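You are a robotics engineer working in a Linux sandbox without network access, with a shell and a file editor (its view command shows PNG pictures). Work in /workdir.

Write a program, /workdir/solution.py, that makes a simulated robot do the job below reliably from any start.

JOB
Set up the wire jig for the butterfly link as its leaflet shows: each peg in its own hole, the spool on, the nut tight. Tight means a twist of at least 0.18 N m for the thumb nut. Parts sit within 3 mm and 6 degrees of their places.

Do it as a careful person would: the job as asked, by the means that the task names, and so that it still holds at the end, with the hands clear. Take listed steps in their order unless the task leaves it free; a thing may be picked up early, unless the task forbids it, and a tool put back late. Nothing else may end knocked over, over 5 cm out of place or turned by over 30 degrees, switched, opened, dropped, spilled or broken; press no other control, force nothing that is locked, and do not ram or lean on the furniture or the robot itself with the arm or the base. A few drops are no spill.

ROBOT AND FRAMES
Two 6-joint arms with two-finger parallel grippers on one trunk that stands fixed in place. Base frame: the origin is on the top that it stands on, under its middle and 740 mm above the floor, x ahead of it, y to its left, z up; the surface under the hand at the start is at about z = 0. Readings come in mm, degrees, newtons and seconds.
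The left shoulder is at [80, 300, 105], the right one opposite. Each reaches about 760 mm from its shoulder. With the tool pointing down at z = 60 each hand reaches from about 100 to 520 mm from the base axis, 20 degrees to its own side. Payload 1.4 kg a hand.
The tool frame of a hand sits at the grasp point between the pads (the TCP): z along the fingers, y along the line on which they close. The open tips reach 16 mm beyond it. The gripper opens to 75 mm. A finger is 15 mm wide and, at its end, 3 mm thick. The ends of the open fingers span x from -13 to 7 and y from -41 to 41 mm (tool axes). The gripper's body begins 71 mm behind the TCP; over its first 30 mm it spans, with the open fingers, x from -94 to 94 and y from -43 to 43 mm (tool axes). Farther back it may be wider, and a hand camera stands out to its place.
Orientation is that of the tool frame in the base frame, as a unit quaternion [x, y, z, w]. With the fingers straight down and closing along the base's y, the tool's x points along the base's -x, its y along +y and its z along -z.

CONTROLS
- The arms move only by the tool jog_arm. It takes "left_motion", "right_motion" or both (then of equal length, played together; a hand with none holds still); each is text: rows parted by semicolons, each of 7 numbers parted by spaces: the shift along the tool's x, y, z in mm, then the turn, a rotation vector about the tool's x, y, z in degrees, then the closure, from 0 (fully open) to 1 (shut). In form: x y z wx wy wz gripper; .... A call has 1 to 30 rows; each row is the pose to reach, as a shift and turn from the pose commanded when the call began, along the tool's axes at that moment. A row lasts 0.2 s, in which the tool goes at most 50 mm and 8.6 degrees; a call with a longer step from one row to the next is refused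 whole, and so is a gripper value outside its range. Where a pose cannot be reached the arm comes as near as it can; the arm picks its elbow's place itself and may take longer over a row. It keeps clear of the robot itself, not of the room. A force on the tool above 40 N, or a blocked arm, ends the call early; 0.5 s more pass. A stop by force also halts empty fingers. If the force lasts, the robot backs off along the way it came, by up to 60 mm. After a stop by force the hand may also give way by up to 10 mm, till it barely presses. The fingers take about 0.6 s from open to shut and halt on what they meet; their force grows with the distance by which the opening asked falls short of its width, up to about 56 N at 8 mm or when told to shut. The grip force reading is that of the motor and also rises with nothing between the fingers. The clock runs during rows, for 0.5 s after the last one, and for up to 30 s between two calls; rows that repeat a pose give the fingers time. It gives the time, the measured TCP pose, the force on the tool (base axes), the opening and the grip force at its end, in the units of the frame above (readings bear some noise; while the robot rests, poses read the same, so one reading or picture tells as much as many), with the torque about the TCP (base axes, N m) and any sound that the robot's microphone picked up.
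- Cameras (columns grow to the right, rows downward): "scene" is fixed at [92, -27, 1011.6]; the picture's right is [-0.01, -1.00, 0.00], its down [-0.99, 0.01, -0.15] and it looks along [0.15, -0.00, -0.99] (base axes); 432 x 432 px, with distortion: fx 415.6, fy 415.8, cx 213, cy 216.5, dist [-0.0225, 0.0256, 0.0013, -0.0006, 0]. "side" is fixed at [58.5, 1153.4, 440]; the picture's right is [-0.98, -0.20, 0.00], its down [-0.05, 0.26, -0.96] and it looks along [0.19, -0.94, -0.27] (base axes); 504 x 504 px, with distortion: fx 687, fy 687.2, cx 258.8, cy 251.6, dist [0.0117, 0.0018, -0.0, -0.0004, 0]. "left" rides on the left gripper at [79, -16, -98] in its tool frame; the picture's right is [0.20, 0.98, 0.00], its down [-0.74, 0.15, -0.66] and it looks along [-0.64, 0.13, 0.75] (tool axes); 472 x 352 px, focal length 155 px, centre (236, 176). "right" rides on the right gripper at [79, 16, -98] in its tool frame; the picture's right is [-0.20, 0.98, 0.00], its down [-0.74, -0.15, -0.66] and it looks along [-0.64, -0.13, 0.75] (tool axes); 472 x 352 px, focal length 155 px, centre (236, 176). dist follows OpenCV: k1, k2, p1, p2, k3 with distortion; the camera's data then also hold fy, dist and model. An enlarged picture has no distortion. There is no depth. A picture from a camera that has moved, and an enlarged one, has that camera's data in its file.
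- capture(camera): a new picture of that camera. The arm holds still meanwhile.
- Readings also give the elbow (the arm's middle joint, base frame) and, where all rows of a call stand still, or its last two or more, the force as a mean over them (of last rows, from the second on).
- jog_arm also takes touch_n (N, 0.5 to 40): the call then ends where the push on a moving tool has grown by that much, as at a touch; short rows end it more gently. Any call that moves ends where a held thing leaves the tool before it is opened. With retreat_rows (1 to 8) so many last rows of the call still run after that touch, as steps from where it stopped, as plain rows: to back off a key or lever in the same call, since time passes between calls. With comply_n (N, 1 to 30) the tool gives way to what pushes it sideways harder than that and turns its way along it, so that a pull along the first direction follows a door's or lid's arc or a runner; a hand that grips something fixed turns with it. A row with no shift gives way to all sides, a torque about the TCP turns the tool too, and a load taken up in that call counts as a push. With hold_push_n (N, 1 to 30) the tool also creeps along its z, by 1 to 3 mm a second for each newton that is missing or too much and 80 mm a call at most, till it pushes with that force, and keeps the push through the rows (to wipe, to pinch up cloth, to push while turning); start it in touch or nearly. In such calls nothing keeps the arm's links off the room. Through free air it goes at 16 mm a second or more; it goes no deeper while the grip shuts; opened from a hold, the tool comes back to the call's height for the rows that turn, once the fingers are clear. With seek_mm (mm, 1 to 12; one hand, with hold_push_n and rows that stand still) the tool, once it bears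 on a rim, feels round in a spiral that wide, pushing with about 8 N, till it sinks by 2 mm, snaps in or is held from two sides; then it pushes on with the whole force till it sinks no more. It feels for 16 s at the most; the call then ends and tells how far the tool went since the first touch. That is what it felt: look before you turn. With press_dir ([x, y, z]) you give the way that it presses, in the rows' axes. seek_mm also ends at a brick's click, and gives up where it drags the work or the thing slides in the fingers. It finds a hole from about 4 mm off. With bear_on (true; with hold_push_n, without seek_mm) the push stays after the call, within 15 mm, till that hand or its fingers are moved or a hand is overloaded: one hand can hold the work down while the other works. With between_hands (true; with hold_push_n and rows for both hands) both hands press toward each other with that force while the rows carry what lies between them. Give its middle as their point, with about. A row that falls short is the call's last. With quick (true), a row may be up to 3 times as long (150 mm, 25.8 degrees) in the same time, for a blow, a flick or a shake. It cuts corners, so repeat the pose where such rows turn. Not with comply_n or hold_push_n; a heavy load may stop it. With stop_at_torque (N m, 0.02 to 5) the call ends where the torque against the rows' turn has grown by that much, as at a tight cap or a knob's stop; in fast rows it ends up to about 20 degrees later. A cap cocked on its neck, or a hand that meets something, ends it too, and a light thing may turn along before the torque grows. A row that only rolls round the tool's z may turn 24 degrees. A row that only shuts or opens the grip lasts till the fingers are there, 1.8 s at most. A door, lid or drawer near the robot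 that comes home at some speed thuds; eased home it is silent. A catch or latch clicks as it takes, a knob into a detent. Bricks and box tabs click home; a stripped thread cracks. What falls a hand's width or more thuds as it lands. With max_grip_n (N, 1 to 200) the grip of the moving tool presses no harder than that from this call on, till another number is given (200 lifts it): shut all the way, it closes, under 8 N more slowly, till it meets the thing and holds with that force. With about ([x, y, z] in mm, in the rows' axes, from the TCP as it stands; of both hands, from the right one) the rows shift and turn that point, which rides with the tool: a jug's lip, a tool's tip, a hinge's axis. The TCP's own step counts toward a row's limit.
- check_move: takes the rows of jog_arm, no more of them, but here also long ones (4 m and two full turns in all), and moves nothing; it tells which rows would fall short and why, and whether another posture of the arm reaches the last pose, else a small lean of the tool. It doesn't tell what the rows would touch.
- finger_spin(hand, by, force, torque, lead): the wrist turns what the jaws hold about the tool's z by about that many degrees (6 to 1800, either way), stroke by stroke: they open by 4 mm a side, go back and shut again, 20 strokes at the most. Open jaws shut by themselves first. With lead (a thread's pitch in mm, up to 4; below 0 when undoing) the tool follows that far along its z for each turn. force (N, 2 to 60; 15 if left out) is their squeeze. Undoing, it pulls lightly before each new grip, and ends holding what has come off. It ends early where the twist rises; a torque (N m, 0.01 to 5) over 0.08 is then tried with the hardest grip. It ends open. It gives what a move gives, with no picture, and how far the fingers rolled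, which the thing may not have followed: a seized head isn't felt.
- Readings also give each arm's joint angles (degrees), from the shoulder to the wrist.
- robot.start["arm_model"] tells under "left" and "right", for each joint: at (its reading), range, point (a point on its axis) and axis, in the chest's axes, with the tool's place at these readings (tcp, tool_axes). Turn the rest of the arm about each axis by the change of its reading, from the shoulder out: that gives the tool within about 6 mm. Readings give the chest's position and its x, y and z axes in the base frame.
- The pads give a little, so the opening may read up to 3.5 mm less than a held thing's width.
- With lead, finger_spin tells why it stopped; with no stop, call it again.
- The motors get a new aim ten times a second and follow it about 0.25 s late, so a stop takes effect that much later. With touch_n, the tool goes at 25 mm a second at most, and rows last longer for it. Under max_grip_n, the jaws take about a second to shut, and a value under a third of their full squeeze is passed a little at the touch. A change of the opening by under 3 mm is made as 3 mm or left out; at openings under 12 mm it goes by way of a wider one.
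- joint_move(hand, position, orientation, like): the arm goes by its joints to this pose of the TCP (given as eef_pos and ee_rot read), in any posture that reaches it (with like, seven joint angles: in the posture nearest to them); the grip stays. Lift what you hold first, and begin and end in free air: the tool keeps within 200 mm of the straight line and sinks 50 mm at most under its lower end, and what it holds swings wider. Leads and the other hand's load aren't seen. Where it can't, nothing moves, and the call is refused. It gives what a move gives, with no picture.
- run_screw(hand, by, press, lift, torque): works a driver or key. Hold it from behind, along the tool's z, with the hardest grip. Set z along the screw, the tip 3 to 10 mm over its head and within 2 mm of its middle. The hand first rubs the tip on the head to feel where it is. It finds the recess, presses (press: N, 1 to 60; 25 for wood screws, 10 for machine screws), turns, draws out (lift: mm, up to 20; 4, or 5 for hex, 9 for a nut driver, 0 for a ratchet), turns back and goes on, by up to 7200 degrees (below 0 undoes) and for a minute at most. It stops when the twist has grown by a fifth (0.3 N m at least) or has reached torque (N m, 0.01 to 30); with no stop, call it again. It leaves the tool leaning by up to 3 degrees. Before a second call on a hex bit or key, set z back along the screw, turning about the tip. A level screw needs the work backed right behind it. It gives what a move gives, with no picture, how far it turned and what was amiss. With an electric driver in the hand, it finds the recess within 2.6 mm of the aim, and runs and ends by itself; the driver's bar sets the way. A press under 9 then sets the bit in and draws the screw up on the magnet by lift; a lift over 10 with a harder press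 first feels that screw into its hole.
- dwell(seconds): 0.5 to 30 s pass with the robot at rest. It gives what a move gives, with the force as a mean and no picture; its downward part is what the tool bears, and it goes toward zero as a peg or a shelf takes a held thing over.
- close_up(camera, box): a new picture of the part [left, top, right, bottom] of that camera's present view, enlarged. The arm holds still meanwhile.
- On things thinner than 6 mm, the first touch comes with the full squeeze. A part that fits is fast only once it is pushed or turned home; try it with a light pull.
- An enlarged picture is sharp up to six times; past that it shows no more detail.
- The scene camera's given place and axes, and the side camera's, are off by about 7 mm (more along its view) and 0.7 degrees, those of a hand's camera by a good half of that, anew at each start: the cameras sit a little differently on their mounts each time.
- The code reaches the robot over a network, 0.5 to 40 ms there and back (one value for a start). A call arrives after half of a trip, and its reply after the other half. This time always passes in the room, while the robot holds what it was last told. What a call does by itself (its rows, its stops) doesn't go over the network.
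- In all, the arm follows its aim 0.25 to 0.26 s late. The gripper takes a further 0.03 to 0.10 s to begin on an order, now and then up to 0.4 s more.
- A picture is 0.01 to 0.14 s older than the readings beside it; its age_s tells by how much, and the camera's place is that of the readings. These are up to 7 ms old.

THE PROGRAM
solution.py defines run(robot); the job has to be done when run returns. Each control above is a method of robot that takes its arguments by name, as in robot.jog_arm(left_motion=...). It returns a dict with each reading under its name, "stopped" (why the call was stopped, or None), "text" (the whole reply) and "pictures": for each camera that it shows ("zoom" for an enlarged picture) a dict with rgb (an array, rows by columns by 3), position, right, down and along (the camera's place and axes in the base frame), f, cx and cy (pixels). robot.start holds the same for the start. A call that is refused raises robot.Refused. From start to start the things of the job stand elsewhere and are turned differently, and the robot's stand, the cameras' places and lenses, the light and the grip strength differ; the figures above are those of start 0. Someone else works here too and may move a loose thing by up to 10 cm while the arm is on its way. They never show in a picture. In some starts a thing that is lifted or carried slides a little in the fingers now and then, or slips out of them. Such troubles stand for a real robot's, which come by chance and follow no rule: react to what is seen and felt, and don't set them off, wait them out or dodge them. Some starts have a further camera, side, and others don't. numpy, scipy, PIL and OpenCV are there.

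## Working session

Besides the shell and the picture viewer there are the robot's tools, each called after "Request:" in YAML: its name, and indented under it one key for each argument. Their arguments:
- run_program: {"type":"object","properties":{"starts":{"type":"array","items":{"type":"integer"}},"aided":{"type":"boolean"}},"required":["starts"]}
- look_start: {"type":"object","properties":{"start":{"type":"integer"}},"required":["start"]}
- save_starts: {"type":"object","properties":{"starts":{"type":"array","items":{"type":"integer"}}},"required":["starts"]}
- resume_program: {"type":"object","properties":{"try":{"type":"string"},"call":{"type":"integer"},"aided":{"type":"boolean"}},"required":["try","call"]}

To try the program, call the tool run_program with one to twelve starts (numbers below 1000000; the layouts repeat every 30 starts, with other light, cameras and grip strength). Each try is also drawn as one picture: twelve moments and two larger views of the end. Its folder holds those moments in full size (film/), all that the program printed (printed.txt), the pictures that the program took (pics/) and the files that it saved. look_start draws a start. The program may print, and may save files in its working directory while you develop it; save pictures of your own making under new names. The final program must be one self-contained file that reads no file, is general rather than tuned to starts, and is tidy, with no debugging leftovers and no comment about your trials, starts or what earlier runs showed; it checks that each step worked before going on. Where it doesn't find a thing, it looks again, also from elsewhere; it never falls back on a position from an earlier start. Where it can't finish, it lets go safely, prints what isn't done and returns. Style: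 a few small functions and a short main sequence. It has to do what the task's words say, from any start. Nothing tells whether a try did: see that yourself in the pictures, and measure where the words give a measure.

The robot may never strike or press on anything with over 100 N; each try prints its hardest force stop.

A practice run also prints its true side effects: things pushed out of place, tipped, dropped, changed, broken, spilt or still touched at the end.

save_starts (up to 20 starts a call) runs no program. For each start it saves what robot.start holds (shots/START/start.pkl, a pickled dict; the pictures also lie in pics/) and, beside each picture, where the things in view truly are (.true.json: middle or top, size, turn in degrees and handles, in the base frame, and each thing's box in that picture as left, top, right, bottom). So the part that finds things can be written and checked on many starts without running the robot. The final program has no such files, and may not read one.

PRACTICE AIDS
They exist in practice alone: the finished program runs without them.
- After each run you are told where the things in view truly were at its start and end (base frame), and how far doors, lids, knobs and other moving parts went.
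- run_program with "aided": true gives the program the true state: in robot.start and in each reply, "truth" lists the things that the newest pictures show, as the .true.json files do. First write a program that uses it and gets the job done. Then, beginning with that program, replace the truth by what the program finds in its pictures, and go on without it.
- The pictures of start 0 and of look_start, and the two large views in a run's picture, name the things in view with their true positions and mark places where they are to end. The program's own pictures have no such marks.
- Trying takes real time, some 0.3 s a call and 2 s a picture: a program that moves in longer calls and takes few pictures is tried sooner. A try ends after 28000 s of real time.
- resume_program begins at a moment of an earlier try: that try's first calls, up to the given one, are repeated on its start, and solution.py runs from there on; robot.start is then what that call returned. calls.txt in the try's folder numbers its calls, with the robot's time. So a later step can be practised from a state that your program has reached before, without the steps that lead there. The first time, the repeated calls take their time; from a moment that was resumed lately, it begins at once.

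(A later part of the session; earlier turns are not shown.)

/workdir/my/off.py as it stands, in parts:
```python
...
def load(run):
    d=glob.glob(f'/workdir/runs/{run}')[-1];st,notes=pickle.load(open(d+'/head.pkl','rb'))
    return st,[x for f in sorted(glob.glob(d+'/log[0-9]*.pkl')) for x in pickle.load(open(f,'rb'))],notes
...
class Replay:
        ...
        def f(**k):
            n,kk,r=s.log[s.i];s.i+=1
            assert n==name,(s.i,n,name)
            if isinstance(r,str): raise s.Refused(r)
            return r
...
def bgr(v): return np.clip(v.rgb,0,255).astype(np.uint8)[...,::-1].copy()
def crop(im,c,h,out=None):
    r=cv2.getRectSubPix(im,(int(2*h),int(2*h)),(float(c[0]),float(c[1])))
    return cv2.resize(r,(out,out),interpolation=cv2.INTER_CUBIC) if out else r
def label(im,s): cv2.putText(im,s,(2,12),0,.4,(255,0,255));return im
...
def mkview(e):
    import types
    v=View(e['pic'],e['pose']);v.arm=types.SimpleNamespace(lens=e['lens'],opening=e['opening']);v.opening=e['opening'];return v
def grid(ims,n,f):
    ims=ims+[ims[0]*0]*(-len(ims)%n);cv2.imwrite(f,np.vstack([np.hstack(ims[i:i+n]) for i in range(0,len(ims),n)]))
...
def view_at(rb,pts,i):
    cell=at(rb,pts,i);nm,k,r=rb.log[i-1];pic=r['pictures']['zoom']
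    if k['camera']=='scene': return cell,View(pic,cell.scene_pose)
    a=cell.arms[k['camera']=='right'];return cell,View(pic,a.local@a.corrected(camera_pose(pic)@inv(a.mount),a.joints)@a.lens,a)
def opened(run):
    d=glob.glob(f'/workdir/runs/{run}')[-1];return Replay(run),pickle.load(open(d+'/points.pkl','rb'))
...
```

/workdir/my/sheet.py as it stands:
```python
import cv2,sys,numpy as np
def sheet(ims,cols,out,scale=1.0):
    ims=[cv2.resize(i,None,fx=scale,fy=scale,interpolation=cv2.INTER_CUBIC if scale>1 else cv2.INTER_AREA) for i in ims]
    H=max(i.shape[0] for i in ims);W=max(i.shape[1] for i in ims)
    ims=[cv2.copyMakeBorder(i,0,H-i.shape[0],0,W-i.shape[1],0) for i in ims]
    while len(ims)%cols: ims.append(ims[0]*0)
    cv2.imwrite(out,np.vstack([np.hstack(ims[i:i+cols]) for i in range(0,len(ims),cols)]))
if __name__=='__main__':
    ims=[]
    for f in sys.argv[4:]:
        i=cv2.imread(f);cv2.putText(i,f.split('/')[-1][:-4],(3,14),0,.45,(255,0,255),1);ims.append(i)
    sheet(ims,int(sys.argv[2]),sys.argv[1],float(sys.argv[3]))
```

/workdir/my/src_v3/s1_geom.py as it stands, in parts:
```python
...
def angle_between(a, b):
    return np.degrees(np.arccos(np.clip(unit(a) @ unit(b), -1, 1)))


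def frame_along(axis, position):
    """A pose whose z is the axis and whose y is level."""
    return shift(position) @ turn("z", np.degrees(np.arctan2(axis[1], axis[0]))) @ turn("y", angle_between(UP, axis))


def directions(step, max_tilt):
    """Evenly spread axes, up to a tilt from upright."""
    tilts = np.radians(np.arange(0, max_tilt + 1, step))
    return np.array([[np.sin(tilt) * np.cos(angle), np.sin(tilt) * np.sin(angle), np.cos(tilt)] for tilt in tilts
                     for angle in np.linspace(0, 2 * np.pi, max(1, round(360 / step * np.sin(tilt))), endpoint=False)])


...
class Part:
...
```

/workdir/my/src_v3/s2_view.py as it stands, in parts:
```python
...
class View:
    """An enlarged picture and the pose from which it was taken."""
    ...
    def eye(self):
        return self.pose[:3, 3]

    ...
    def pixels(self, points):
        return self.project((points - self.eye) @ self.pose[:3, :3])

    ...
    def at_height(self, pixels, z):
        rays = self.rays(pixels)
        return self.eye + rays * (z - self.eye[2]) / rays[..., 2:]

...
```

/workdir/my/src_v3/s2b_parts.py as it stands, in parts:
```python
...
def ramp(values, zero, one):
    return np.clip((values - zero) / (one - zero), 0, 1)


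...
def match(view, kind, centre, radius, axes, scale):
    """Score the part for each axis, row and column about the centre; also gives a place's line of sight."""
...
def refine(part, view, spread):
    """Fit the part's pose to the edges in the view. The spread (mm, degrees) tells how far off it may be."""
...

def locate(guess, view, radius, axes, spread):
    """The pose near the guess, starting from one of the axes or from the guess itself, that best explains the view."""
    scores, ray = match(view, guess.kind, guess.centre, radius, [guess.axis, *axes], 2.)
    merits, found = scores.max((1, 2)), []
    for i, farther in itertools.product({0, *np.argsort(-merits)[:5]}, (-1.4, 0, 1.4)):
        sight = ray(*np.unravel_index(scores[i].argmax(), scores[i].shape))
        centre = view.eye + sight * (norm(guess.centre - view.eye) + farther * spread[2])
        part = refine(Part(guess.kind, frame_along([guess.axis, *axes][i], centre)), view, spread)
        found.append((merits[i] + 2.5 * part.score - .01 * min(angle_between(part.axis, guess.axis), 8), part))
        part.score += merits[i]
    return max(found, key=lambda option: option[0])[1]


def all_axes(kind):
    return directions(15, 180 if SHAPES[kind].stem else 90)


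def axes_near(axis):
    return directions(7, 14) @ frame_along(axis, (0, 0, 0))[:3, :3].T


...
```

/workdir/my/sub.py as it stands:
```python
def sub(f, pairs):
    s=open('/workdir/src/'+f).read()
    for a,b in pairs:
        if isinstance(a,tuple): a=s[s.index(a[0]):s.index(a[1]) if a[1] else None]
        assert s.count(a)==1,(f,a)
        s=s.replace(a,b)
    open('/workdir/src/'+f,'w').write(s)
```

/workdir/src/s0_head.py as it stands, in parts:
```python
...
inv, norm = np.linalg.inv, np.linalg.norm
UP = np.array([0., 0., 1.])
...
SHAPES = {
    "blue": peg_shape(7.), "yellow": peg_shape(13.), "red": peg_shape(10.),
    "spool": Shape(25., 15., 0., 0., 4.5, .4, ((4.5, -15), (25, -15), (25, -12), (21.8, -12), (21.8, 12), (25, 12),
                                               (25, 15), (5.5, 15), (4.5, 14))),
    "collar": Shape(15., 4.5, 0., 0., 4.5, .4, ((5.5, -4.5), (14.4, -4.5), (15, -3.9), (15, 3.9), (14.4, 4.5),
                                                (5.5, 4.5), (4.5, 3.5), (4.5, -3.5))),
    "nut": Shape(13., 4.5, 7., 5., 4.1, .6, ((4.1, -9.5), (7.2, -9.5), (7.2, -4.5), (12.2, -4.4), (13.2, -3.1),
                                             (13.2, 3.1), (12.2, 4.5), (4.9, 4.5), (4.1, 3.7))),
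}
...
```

View /workdir/my/a.png

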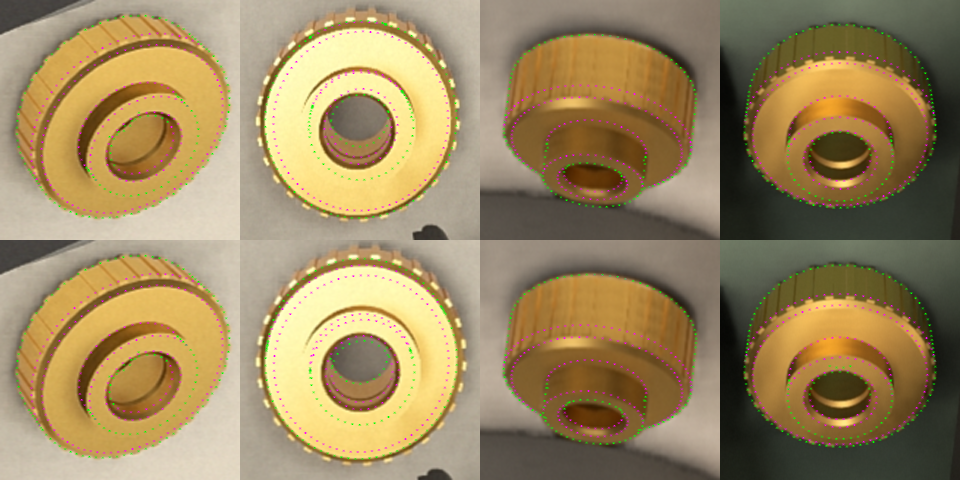

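```bash
cd /workdir && cat > my/t.py <<'E'
exec(open('/workdir/my/sub.py').read())
sub('s0_head.py',[("""((4.1, -9.5), (7.2, -9.5), (7.2, -4.5), (12.2, -4.4), (13.2, -3.1),
                                             (13.2, 3.1), (12.2, 4.5), (4.9, 4.5), (4.1, 3.7))),""","""((4.9, -9.3), (7, -9.3), (7, -4.5), (12, -4.45), (13.2, -3.6),
                                             (13.2, 3.6), (12, 4.5), (4.9, 4.5), (4.1, 3.7), (4.1, -8.5))),""")])
sub('s2b_parts.py',[(("def locate(","def all_axes"),'''def locate(guess, view, radius, axes, spread):
    """The pose near the guess, starting from one of the axes or from the guess itself, that best explains the view."""
    axes = np.array([guess.axis, *axes])
    scores, ray = match(view, guess.kind, guess.centre, radius, axes, 2.)
    merits, found = scores.max((1, 2)), []
    ranked = np.argsort(-merits)
    stem_first = axes @ (guess.centre - view.eye) > 0
    tried = {0, *ranked[:5], *ranked[stem_first[ranked]][:2], *ranked[~stem_first[ranked]][:2]}
    for i, farther in itertools.product(tried, (-1.4, 0, 1.4)):
        sight = ray(*np.unravel_index(scores[i].argmax(), scores[i].shape))
        centre = view.eye + sight * (norm(guess.centre - view.eye) + farther * spread[2])
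        part = refine(Part(guess.kind, frame_along(axes[i], centre)), view, spread)
        faint_boss = .35 * (part.kind == "nut") * ramp(part.axis @ sight, 0, .5)
        found.append((merits[i] + 2.5 * part.score + faint_boss - .01 * min(angle_between(part.axis, guess.axis), 8), part))
        part.score += merits[i]
    return max(found, key=lambda option: option[0])[1]


''')])
E
python3 my/t.py; cat > my/t21.py <<'E'
exec(open('/workdir/my/off.py').read())
E=pickle.load(open('my/nuts.pkl','rb'));A=all_axes('nut')
for e in E:
    v=mkview(e);out=[]
    for g in (UP,-UP):
        q=locate(Part('nut',frame_along(g,e['c']+[2,2,0])),v,20,A,[6]*6);out.append(locate(q,v,3,axes_near(q.axis),[3,3,3,5,5,5]))
    print(e['run'][-7:],e['i'],' | '.join(f'{p.tilt:4.0f} {p.score:.2f}' for p in out))
E
python3 my/t21.py | paste - - - &
cat > my/t23.py <<'E'
# fine-level verification data from logged surveys
exec(open('/workdir/my/off.py').read())
import re
TR={s:th for s,c,t,th in pickle.load(open('my/surveys.pkl','rb'))}
E=[]
for run in sorted(glob.glob('runs/01[57]*')):
    run=run[5:];s=int(run.split('start')[1]);rb,pts=opened(run)
    if s not in TR: continue
    for i,n in rb.notes:
        m=re.match(r'survey (\w+) (.*)',n)
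        if m and (i<85 or run=='017_start4' and m[1]=='collar' and i<600):
            L=eval(m[2])
            for k,(c,t,sc) in enumerate(L):
                j=i-len(L)+1+k;cell,v=view_at(rb,pts,j);P=v.at_height(v.pixels(np.array(c,float)),15)
                near=[kk for kk,X in TR[s] if norm((X-P)[:2])<16]
                E.append(dict(run=run,i=j,kind=m[1],c=np.array(c,float),pic=rb.log[j-1][2]['pictures']['zoom'],pose=v.pose,near=near))
pickle.dump(E,open('my/afar.pkl','wb'));print(len(E))
E
python3 my/t23.py; wait
```

```text
237
_start0 1132    1 1.65 |    1 1.66	_start0 1136    2 1.80 |    2 1.79	_start0 1143    1 1.79 |    2 1.79
_start1 712    1 1.72 |    1 1.72	_start1 716    1 1.82 |    1 1.81	_start1 720    2 1.89 |    2 1.89
_start2 788    0 1.66 |    0 1.66	_start2 791    2 1.75 |    2 1.75	_start2 794    1 1.84 |    1 1.85
_start3 620   56 1.70 |   56 1.70	_start3 625   58 1.51 |   58 1.51	_start3 634   56 1.78 |   56 1.78
_start3 658    0 1.90 |    0 1.90	_start3 663    1 1.82 |    1 1.81	_start3 669    1 2.01 |    1 2.00
_start6 926    0 1.84 |    0 1.82	_start6 929    1 1.88 |    1 1.88	_start6 933    1 1.87 |    1 1.88
_start7 501    1 1.71 |    1 1.71	_start7 504    1 1.71 |    1 1.71	_start7 508    1 1.88 |    1 1.88
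_start9 706   87 1.06 |   87 1.06	_start9 709   45 1.75 |   45 1.75	_start9 714   45 1.82 |   45 1.82
_start9 717   45 1.88 |   45 1.88	start13 1039    0 1.64 |    0 1.67	start13 1042    1 1.80 |    1 1.80
start13 1045    2 1.82 |    2 1.81	_start5 790  178 1.78 |  178 1.78	_start5 797  178 1.74 |  178 1.74
_start5 808  178 1.73 |  178 1.74	_start5 840  177 1.81 |  177 1.81	_start5 847  178 1.84 |  178 1.84
_start5 858  178 1.85 |  178 1.84	_start5 913  164 1.66 |  164 1.66	_start5 959  176 1.86 |  176 1.86
_start5 963  176 1.63 |  176 1.63	_start5 970  178 1.48 |  178 1.48	_start5 1014  180 1.91 |  180 1.91
_start5 1018  179 1.90 |  179 1.90	_start5 1023  178 1.97 |  178 1.97	_start5 1072    1 1.20 |  177 1.18
_start5 1077  177 0.95 |  177 0.95	_start5 1086  177 0.85 |  177 0.85	_start5 1130  180 1.71 |  180 1.73
_start5 1134  177 1.80 |  177 1.80	_start5 1141  177 1.96 |  177 1.96	
```

```bash
cd /workdir && cat > my/t24.py <<'E'
exec(open('/workdir/my/off.py').read())
E=pickle.load(open('my/afar.pkl','rb'));R={}
ring=(np.abs(np.hypot(*np.mgrid[-11:12,-11:12])-10)<.8).astype(np.uint8)
for e in E:
    if e['near'] and e['kind'] not in e['near']: continue
    v=View(e['pic'],e['pose']);axes=all_axes(e['kind']);sc,ray=match(v,e['kind'],e['c'],10,axes,2.);sc[0]+=.1
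    best=sc.max(0);inner=best[10:-10,10:-10];r,c=np.add(np.unravel_index(inner.argmax(),inner.shape),10);i=sc[:,r,c].argmax()
    R.setdefault((e['kind'],bool(e['near'])),[]).append((best[r,c],best[r,c]-cv2.dilate(best,ring)[r,c],sc[i,r,c]-cv2.dilate(sc[i],ring)[r,c],angle_between(UP,axes[i])))
for k in sorted(R):
    A=np.array(R[k]);A=A[np.argsort(A[:,2]*(1 if k[1] else -1))];A=A[A[:,0]>.6]
    print(k,len(A),' '.join(f'({a:.2f} {b:.2f} {c:.2f} {t:.0f})' for a,b,c,t in A[:7]))
E
python3 my/t24.py
```

```text
('blue', False) 0 
('blue', True) 47 (1.07 0.42 0.43 0) (1.10 0.30 0.44 0) (0.93 0.21 0.44 45) (1.09 0.39 0.47 0) (1.17 0.40 0.50 0) (1.11 0.43 0.54 0) (0.99 0.45 0.56 90)
('collar', False) 28 (0.63 0.12 0.12 75) (0.76 0.11 0.11 90) (0.80 0.06 0.06 90) (0.80 0.06 0.06 90) (0.94 0.05 0.05 90) (0.93 0.05 0.05 90) (0.93 0.05 0.05 90)
('collar', True) 11 (0.92 0.29 0.40 30) (1.16 0.46 0.49 0) (1.33 0.48 0.80 30) (1.41 0.70 0.90 0) (1.56 0.86 1.04 0) (1.52 0.92 1.09 0) (1.60 0.90 1.09 0)
('nut', False) 2 (0.70 0.07 0.07 90) (0.60 0.05 0.05 90)
('nut', True) 12 (0.78 0.05 0.40 45) (0.81 0.33 0.54 0) (0.83 0.34 0.56 0) (1.16 0.55 0.65 45) (1.37 0.68 0.76 0) (1.47 0.71 0.81 0) (1.44 0.66 0.91 0)
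('red', True) 24 (1.07 0.33 0.45 0) (1.05 0.34 0.46 0) (1.27 0.63 0.67 0) (1.35 0.57 0.68 0) (1.34 0.58 0.68 0) (1.05 0.45 0.69 90) (1.30 0.66 0.70 0)
('spool', False) 12 (0.65 0.10 0.14 0) (0.96 0.12 0.12 0) (0.88 0.09 0.09 0) (0.63 0.07 0.07 90) (0.82 0.06 0.07 0) (0.93 0.06 0.06 0) (0.61 0.05 0.05 75)
('spool', True) 12 (1.57 0.52 0.77 0) (1.54 0.56 0.77 0) (1.59 0.61 0.77 0) (1.40 0.30 0.78 0) (1.41 0.32 0.81 0) (1.63 0.65 0.82 0) (1.65 0.66 0.82 0)
('yellow', True) 24 (1.26 0.35 0.48 0) (1.26 0.35 0.50 0) (1.26 0.40 0.50 0) (1.26 0.40 0.51 0) (1.23 0.36 0.52 0) (1.29 0.50 0.55 0) (1.20 0.40 0.60 0)
```

```bash
cd /workdir && cat > my/t20.py <<'E'
exec(open('/workdir/my/off.py').read())
def distinct(scores, scale,k):
    ring = np.abs(np.hypot(*np.mgrid[-6 * scale:6 * scale + 1, -6 * scale:6 * scale + 1]) - 5 * scale) < .7
    return np.minimum(scores, k * (scores - [cv2.dilate(layer, ring.astype(np.uint8)) for layer in scores]))
for s,cell,tiles,th in pickle.load(open('my/surveys.pkl','rb')):
    for v,_,_ in tiles: v.rgb=v.rgb.astype(np.float32)
    out=[];t0=time.time()
    for kind in sys.argv[1:]:
        axes=directions(22.5 if kind in('collar','nut') else 30,90);F=[]
        for v,c,r in tiles:
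            sc,ray=match(v,kind,c,r,axes,1.);best=distinct(sc,1,2.5).max(0)
            for row,col in np.argwhere((best==ndimage.maximum_filter(best,15))&(best>.25)):
                P=v.eye+ray(row,col)*(15-v.eye[2])/ray(row,col)[2];k=[(k,j) for j,(k,X) in enumerate(th) if norm((X-P)[:2])<SHAPES[k].radius+(4 if k!=kind else 3)]
                own=[j for kk,j in k if kk==kind]
                if own or not k and all(norm((X-P)[:2])>25 for k,X in th if k==kind): F.append((best[row,col],own[0] if own else -1))
        F=np.array(F);t=min(F[F[:,1]==j,0].max(initial=0) for j,(k,X) in enumerate(th) if k==kind);f=F[F[:,1]<0,0]
        out.append(f"{kind} {t:.2f} f {f.max(initial=0):.2f} rank {(f>t).sum()}")
    print(f'{s:2d}',' | '.join(out),round(time.time()-t0))
E
python3 my/t20.py collar nut spool > my/o1.txt & python3 my/t20.py blue red yellow > my/o2.txt; wait; paste my/o1.txt my/o2.txt
```

```text
 0 collar 1.56 f 0.55 rank 0 | nut 1.49 f 0.40 rank 0 | spool 1.23 f 0.45 rank 0 19	 0 blue 0.93 f 0.36 rank 0 | red 1.19 f 0.30 rank 0 | yellow 1.12 f 0.30 rank 0 12
 1 collar 1.53 f 0.83 rank 0 | nut 1.51 f 1.27 rank 0 | spool 1.36 f 0.44 rank 0 19	 1 blue 0.00 f 0.70 rank 13 | red 0.87 f 0.54 rank 0 | yellow 1.02 f 0.72 rank 0 12
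 2 collar 1.58 f 0.80 rank 0 | nut 1.54 f 1.24 rank 0 | spool 1.35 f 0.51 rank 0 19	 2 blue 0.90 f 0.72 rank 0 | red 1.09 f 0.55 rank 0 | yellow 1.08 f 0.77 rank 0 12
 3 collar 1.19 f 0.76 rank 0 | nut 1.24 f 1.11 rank 0 | spool 1.27 f 0.42 rank 0 18	 3 blue 0.95 f 0.63 rank 0 | red 1.14 f 0.48 rank 0 | yellow 1.05 f 0.53 rank 0 12
 5 collar 1.60 f 0.59 rank 0 | nut 0.98 f 0.76 rank 0 | spool 1.34 f 0.53 rank 0 18	 5 blue 0.85 f 0.35 rank 0 | red 0.97 f 0.40 rank 0 | yellow 1.01 f 0.27 rank 0 12
 6 collar 1.50 f 0.80 rank 0 | nut 1.61 f 1.20 rank 0 | spool 1.28 f 0.45 rank 0 18	 6 blue 0.84 f 0.66 rank 0 | red 1.10 f 0.47 rank 0 | yellow 1.19 f 0.63 rank 0 11
 7 collar 1.27 f 0.80 rank 0 | nut 1.44 f 1.24 rank 0 | spool 1.32 f 0.53 rank 0 18	 7 blue 0.00 f 0.67 rank 7 | red 1.07 f 0.51 rank 0 | yellow 1.10 f 0.70 rank 0 11
 9 collar 1.23 f 0.74 rank 0 | nut 0.90 f 1.15 rank 1 | spool 1.07 f 0.54 rank 0 18	 9 blue 0.92 f 0.63 rank 0 | red 1.00 f 0.60 rank 0 | yellow 1.09 f 0.67 rank 0 11
13 collar 0.83 f 0.75 rank 0 | nut 1.31 f 0.71 rank 0 | spool 1.27 f 0.44 rank 0 18	13 blue 0.95 f 0.52 rank 0 | red 0.83 f 0.47 rank 0 | yellow 1.10 f 0.58 rank 0 12
16 collar 1.40 f 0.78 rank 0 | nut 1.14 f 1.17 rank 1 | spool 1.14 f 0.43 rank 0 18	16 blue 0.79 f 0.62 rank 0 | red 1.12 f 0.50 rank 0 | yellow 1.08 f 0.56 rank 0 12
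 4 collar 0.71 f 0.79 rank 1 | nut 1.62 f 1.13 rank 0 | spool 1.20 f 0.61 rank 0 19	 4 blue 1.05 f 0.62 rank 0 | red 1.13 f 0.52 rank 0 | yellow 1.13 f 0.61 rank 0 12
 5 collar 1.61 f 0.57 rank 0 | nut 1.00 f 0.75 rank 0 | spool 1.32 f 0.48 rank 0 19	 5 blue 0.84 f 0.34 rank 0 | red 0.98 f 0.40 rank 0 | yellow 1.00 f 0.26 rank 0 12
 1 collar 1.53 f 0.61 rank 0 | nut 1.49 f 0.48 rank 0 | spool 1.36 f 0.42 rank 0 14	 1 blue 0.00 f 0.44 rank 4 | red 0.76 f 0.34 rank 0 | yellow 0.99 f 0.30 rank 0 9
 3 collar 1.21 f 0.50 rank 0 | nut 1.18 f 0.48 rank 0 | spool 1.18 f 0.40 rank 0 14	 3 blue 0.00 f 0.46 rank 2 | red 1.08 f 0.39 rank 0 | yellow 0.99 f 0.26 rank 0 9
 4 collar 0.77 f 0.57 rank 0 | nut 1.50 f 0.51 rank 0 | spool 1.17 f 0.59 rank 0 14	 4 blue 1.04 f 0.34 rank 0 | red 1.09 f 0.28 rank 0 | yellow 1.09 f 0.26 rank 0 9
 9 collar 1.27 f 0.56 rank 0 | nut 0.86 f 0.51 rank 0 | spool 1.11 f 0.45 rank 0 14	 9 blue 0.92 f 0.33 rank 0 | red 0.98 f 0.30 rank 0 | yellow 1.11 f 0.33 rank 0 9
10 collar 0.46 f 0.58 rank 7 | nut 1.30 f 0.47 rank 0 | spool 1.19 f 0.77 rank 0 15	10 blue 0.87 f 0.47 rank 0 | red 0.80 f 0.34 rank 0 | yellow 0.00 f 0.26 rank 1 9
12 collar 1.26 f 0.59 rank 0 | nut 1.43 f 0.55 rank 0 | spool 1.17 f 0.40 rank 0 14	12 blue 0.00 f 0.49 rank 4 | red 0.00 f 0.49 rank 3 | yellow 1.13 f 0.37 rank 0 9
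13 collar 0.88 f 0.53 rank 0 | nut 1.34 f 0.57 rank 0 | spool 1.06 f 0.46 rank 0 15	13 blue 0.00 f 0.38 rank 4 | red 0.00 f 0.36 rank 2 | yellow 0.00 f 0.25 rank 1 9
14 collar 1.49 f 0.70 rank 0 | nut 1.14 f 0.56 rank 0 | spool 1.24 f 0.46 rank 0 14	14 blue 0.95 f 0.40 rank 0 | red 0.00 f 0.30 rank 2 | yellow 1.17 f 0.00 rank 0 9
16 collar 1.39 f 0.57 rank 0 | nut 1.10 f 0.52 rank 0 | spool 1.22 f 0.43 rank 0 14	16 blue 0.00 f 0.49 rank 5 | red 1.08 f 0.00 rank 0 | yellow 0.00 f 0.32 rank 1 9
17 collar 1.29 f 0.64 rank 0 | nut 1.56 f 0.63 rank 0 | spool 1.25 f 0.43 rank 0 14	17 blue 0.00 f 0.37 rank 4 | red 1.03 f 0.26 rank 0 | yellow 1.15 f 0.33 rank 0 9
30 collar 1.50 f 0.63 rank 0 | nut 1.54 f 0.41 rank 0 | spool 1.21 f 0.48 rank 0 13	30 blue 0.98 f 0.44 rank 0 | red 1.17 f 0.27 rank 0 | yellow 0.00 f 0.00 rank 0 9
```

```bash
cd /workdir && cat > my/t.py <<'E'
exec(open('/workdir/my/off.py').read())
S=pickle.load(open('my/surveys.pkl','rb'));ims=[]
for n,kind in((1,'blue'),(6,'blue'),(16,'collar'),(10,'collar')):
    s,cell,tiles,th=S[n]
    for k,X in th:
        if k==kind:
            v=min(tiles,key=lambda t:norm(t[1]-X))[0];ims.append(label(crop(bgr(v),v.pixels(X),60,150),f'{s} {X.round()}'))
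grid(ims,6,'my/a.png')
E
python3 my/t.py
```

```text
(no output)
```

View /workdir/my/a.png

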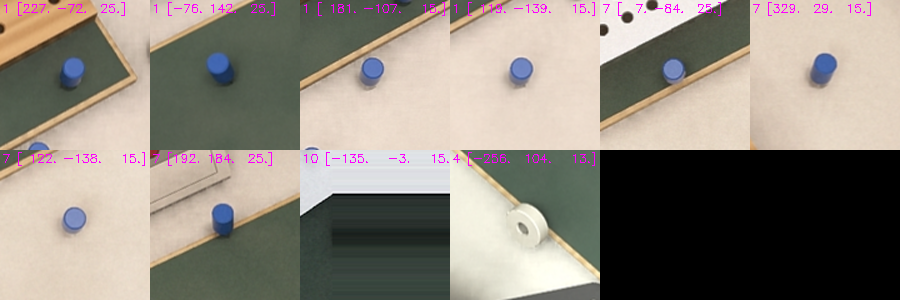

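```bash
cd /workdir && grep -h TWISTS runs/01[3-7]*/notes.txt | cut -c1-200; cat > my/t.py <<'E'
exec(open('/workdir/my/off.py').read())
rb=Replay('017_start13')
for i in range(1140,1177):
    nm,k,r=rb.log[i-1]
    if nm=='jog_arm':
        h='left' if 'left_motion' in k else 'right'
        print(i,k[h+'_motion'].split(';')[-1],r[h+'_joint angles'],r[h+'_ft_force'],r[h+'_moment'],r[h+'_opening'],(r['stopped'] or '')[:30])
rb=Replay('017_start5')
for i in range(226,232):
    nm,k,r=rb.log[i-1];h='right'
    if nm=='jog_arm': print(i,k[h+'_motion'].split(';')[-1],r[h+'_eef_pos'],r[h+'_ft_force'],r[h+'_moment'])
E
python3 my/t.py
```

```text
1259 TWISTS 0.31 [0, 0.18, 0.29, 0.29, 0.32, 0.34]
853 TWISTS 0.33 [0, 0.16, 0.21, 0.28, 0.29, 0.23, 0.17, 0.2, 0.08, 0.03, 0.0, -0.07, -0.05, 0.01, 0.09, 0.2, 0.29, 0.29, 0.33, 0.39]
917 TWISTS 0.33 [0, 0.22, 0.19, 0.25, 0.29, 0.29, 0.33, 0.32, 0.41, 0.41]
796 TWISTS 0.30 [0, 0.09, 0.32, 0.34]
1059 TWISTS 0.31 [0, 0.22, 0.22, 0.19, 0.09, 0.03, -0.01, -0.05, -0.09, 0.15, 0.17, 0.25, 0.28, 0.34, 0.36]
632 TWISTS 0.31 [0, 0.09, 0.1, 0.0, 0.02, 0.12, 0.23, 0.24, 0.25, 0.29, 0.35, 0.34]
848 TWISTS 0.31 [0, 0.16, 0.26, 0.26, 0.21, 0.19, 0.12, 0.03, 0.05, -0.02, -0.05, -0.12, -0.07, 0.07, 0.03, 0.18, 0.3, 0.33, 0.33]
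1175 TWISTS 0.31 [0, 0.27, 0.24, 0.24, 0.19, 0.16, 0.08, 0.0, -0.03, -0.07, -0.07, -0.02, 0.06, 0.12, 0.31, 0.29, 0.33, 0.37]
1140  0.000 0.000 0.000 0.000 0.000 0.000 0.480 [46.2, 6.8, 0.0, 105.7, 67.3, 90.0, -77.0] [1.1, -1.6, 0.0] [0.03, -0.02, -0.02] 39.0 
1141  0.192 -1.279 -0.297 -0.196 -1.072 -169.994 0.480 [29.6, 6.2, 0.0, 106.3, 66.9, 90.1, 75.0] [1.3, -0.7, 0.2] [-0.01, 0.0, -0.01] 39.0 
1142  -1.248 -1.685 -0.530 0.013 -0.251 -0.284 0.480 [29.3, 6.1, 0.0, 106.1, 66.9, 90.0, 75.3] [-0.6, 0.0, -1.4] [0.0, -0.01, -0.04] 39.0 
1143  0.000 0.000 0.000 0.000 0.000 0.000 1.000 [29.5, 6.2, 0.0, 106.1, 66.7, 90.1, 75.4] [-2.4, 0.9, -0.2] [-0.04, 0.0, -0.01] 25.0 
1144  1.296 -0.772 0.255 0.432 1.253 169.993 1.000 [46.3, 7.0, 0.0, 105.1, 67.6, 89.8, -75.7] [-0.3, -0.6, 2.0] [-0.11, -0.18, 0.04] 23.4 
1145  0.000 0.000 0.000 0.000 0.000 0.000 0.480 [46.3, 6.9, 0.0, 105.3, 67.5, 89.8, -76.7] [1.0, -0.8, 0.6] [-0.03, 0.0, 0.04] 39.4 
1146  2.790 -1.087 -0.355 -1.092 -1.557 -169.987 0.480 [29.4, 6.1, 0.0, 106.1, 66.6, 90.3, 75.1] [0.9, -0.5, 0.2] [-0.01, 0.03, -0.03] 39.4 
1147  1.505 0.276 0.722 -0.526 0.144 0.122 0.480 [29.6, 6.3, 0.0, 105.9, 66.7, 90.3, 75.6] [-2.3, 0.7, -1.4] [-0.03, 0.03, 0.0] 39.4 
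1148  0.000 0.000 0.000 0.000 0.000 0.000 1.000 [29.5, 6.2, 0.0, 106.1, 66.7, 90.5, 75.7] [0.4, -1.0, 0.6] [0.05, 0.05, 0.0] 25.0 
1149  2.956 -1.182 0.212 1.144 0.452 169.994 1.000 [35.6, 13.5, 0.0, 97.4, 67.9, 90.6, 16.5] [1.5, 0.1, 1.9] [-0.02, -0.02, -0.02] 24.2 stopped in row 11 (left hand):
1150  0.000 0.000 0.000 0.000 0.000 0.000 0.480 [35.6, 13.6, 0.0, 97.4, 67.9, 90.7, 17.7] [0.2, 0.8, -0.2] [0.0, -0.01, -0.02] 39.4 
1151  -0.247 0.171 -24.998 0.000 0.000 0.000 0.480 [35.6, 13.2, 0.0, 92.6, 73.0, 90.7, 17.8] [0.0, 0.3, -0.6] [0.0, -0.03, -0.06] 39.4 
1152  1.791 0.229 -1.203 0.496 0.631 21.491 0.480 [38.0, 13.8, 0.0, 91.4, 74.2, 90.3, -0.3] [-1.1, 1.0, -1.5] [0.0, -0.02, 0.0] 39.4 
1155  0.040 -0.896 26.670 0.177 -0.107 1.357 0.480 [38.2, 13.8, 0.0, 97.1, 68.6, 90.3, -1.2] [0.2, 0.6, 0.2] [0.04, 0.0, 0.05] 39.4 
1156  -1.908 0.010 0.936 0.000 0.000 0.000 0.480 [38.3, 14.3, 0.0, 96.9, 68.5, 90.3, -1.2] [-1.1, 1.8, -0.6] [0.01, -0.07, -0.02] 39.4 
1157  -1.145 -0.001 -0.152 0.000 0.000 0.000 0.480 [38.3, 14.5, 0.0, 96.5, 68.5, 90.3, -1.2] [-1.2, 2.3, 0.4] [0.02, 0.06, 0.02] 39.4 
1158  0.000 0.000 0.000 0.000 0.000 0.000 1.000 [38.1, 14.5, 0.0, 96.5, 68.5, 90.2, -1.2] [-2.1, 0.9, 0.0] [0.0, 0.0, 0.05] 24.6 
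1159  -0.039 -0.032 0.002 -0.000 -0.001 1.497 1.000 [38.3, 14.5, 0.0, 96.5, 68.5, 90.2, -1.4] [1.3, 0.5, 2.6] [-0.04, 0.01, 0.27] 24.6 
1160  -0.016 -0.033 0.002 -0.001 -0.001 1.498 1.000 [38.6, 14.5, 0.0, 96.5, 68.5, 90.2, -2.8] [1.3, 1.0, 3.6] [-0.07, 0.0, 0.24] 24.6 
1161  -0.007 -0.030 0.002 -0.001 -0.002 1.498 1.000 [38.7, 14.5, 0.0, 96.5, 68.5, 90.1, -4.0] [0.0, 0.9, 0.2] [0.05, -0.04, 0.24] 24.6 
1162  -0.006 -0.024 0.008 -0.003 0.001 1.497 1.000 [39.0, 14.5, 0.0, 96.6, 68.5, 90.2, -5.9] [1.3, -0.5, 3.7] [-0.01, 0.05, 0.19] 24.6 
1163  -0.021 -0.033 -0.001 -0.002 -0.002 1.498 1.000 [39.1, 14.5, 0.0, 96.5, 68.5, 90.0, -7.0] [0.0, -0.5, 2.5] [0.04, -0.01, 0.16] 24.2 
1164  -0.012 -0.031 0.003 -0.002 0.003 1.497 1.000 [39.4, 14.5, 0.0, 96.6, 68.4, 90.1, -8.9] [1.1, -1.0, 4.0] [-0.01, -0.02, 0.08] 24.2 
1165  -0.025 -0.041 -0.010 -0.000 0.001 1.498 1.000 [39.6, 14.3, 0.0, 96.8, 68.2, 90.1, -10.4] [-1.3, -0.1, 2.0] [0.1, -0.04, 0.0] 24.2 
1166  -0.030 -0.037 -0.003 0.003 0.000 1.497 1.000 [39.9, 14.4, 0.0, 96.6, 68.4, 90.3, -11.8] [-0.6, 0.4, 0.3] [-0.03, 0.03, -0.03] 23.8 
1167  -0.026 -0.052 0.004 0.000 -0.005 1.497 1.000 [39.9, 14.4, 0.0, 96.7, 68.3, 89.9, -13.5] [2.5, -1.9, 4.2] [0.05, 0.0, -0.07] 23.4 
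1168  -0.046 -0.059 -0.013 0.004 0.006 1.498 1.000 [40.3, 14.4, 0.0, 96.6, 68.4, 90.0, -15.0] [0.2, 1.0, 2.7] [-0.05, 0.02, -0.07] 23.4 
1169  -0.029 -0.065 -0.002 0.001 0.003 1.497 1.000 [40.6, 14.4, 0.0, 96.6, 68.4, 90.2, -16.1] [2.0, -0.4, 3.5] [-0.09, 0.01, -0.02] 23.0 
1170  -0.028 -0.071 -0.005 -0.000 -0.002 1.497 1.000 [40.6, 14.4, 0.0, 96.7, 68.4, 90.0, -16.8] [0.6, 0.0, 2.1] [-0.04, -0.01, 0.06] 23.0 
1171  -0.031 -0.070 -0.009 -0.000 0.004 1.498 1.000 [40.8, 14.1, 0.0, 96.9, 68.2, 90.2, -17.4] [2.7, -2.6, 4.2] [0.02, 0.11, 0.12] 23.0 
1172  -0.028 -0.076 -0.001 0.006 -0.004 1.497 1.000 [40.9, 14.0, 0.0, 97.0, 68.0, 90.2, -18.1] [1.5, -0.3, 4.3] [-0.03, -0.05, 0.31] 23.0 
1173  -0.024 -0.089 -0.004 0.012 -0.006 1.497 1.000 [41.1, 14.0, 0.0, 97.1, 68.0, 90.2, -19.3] [1.5, -0.5, 4.6] [-0.03, -0.1, 0.29] 23.0 
1174  -0.031 -0.083 -0.016 0.009 -0.005 1.497 1.000 [41.3, 14.0, 0.0, 97.1, 68.2, 90.2, -20.5] [0.9, 1.1, 1.0] [-0.05, -0.06, 0.33] 23.0 
1175  -0.031 -0.076 -0.014 0.004 -0.003 1.498 1.000 [41.5, 13.9, 0.0, 97.2, 68.1, 90.2, -21.8] [2.3, -0.5, 4.5] [-0.09, -0.04, 0.37] 23.0 
1176  0.000 0.000 0.000 0.000 0.000 0.000 0.480 [41.6, 13.9, 0.0, 97.2, 68.2, 90.1, -23.7] [0.9, -1.0, 0.2] [0.04, 0.0, -0.01] 39.0 
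226  -1.086 1.077 0.768 0.000 0.000 0.000 0.747 [218.3, -333.5, 20.1] [-4.7, -1.4, 7.4] [-0.09, 0.06, -0.05]
227  -0.766 1.001 0.596 0.000 0.000 0.000 0.747 [218.2, -333.9, 19.9] [-4.1, -0.2, 8.1] [-0.1, 0.06, -0.07]
228  -0.633 0.894 0.540 0.000 0.000 0.000 0.747 [217.8, -333.9, 19.3] [-4.3, -0.9, 10.3] [-0.14, 0.05, -0.08]
229  -0.347 1.185 0.228 0.000 0.000 0.000 0.747 [217.9, -334.1, 19.4] [-4.5, 0.7, 9.1] [-0.15, 0.03, -0.06]
231  3.021 0.371 1.012 0.000 0.000 0.000 0.747 [218.0, -333.4, 19.5] [-5.1, -1.1, 8.9] [-0.18, 0.04, -0.07]
```

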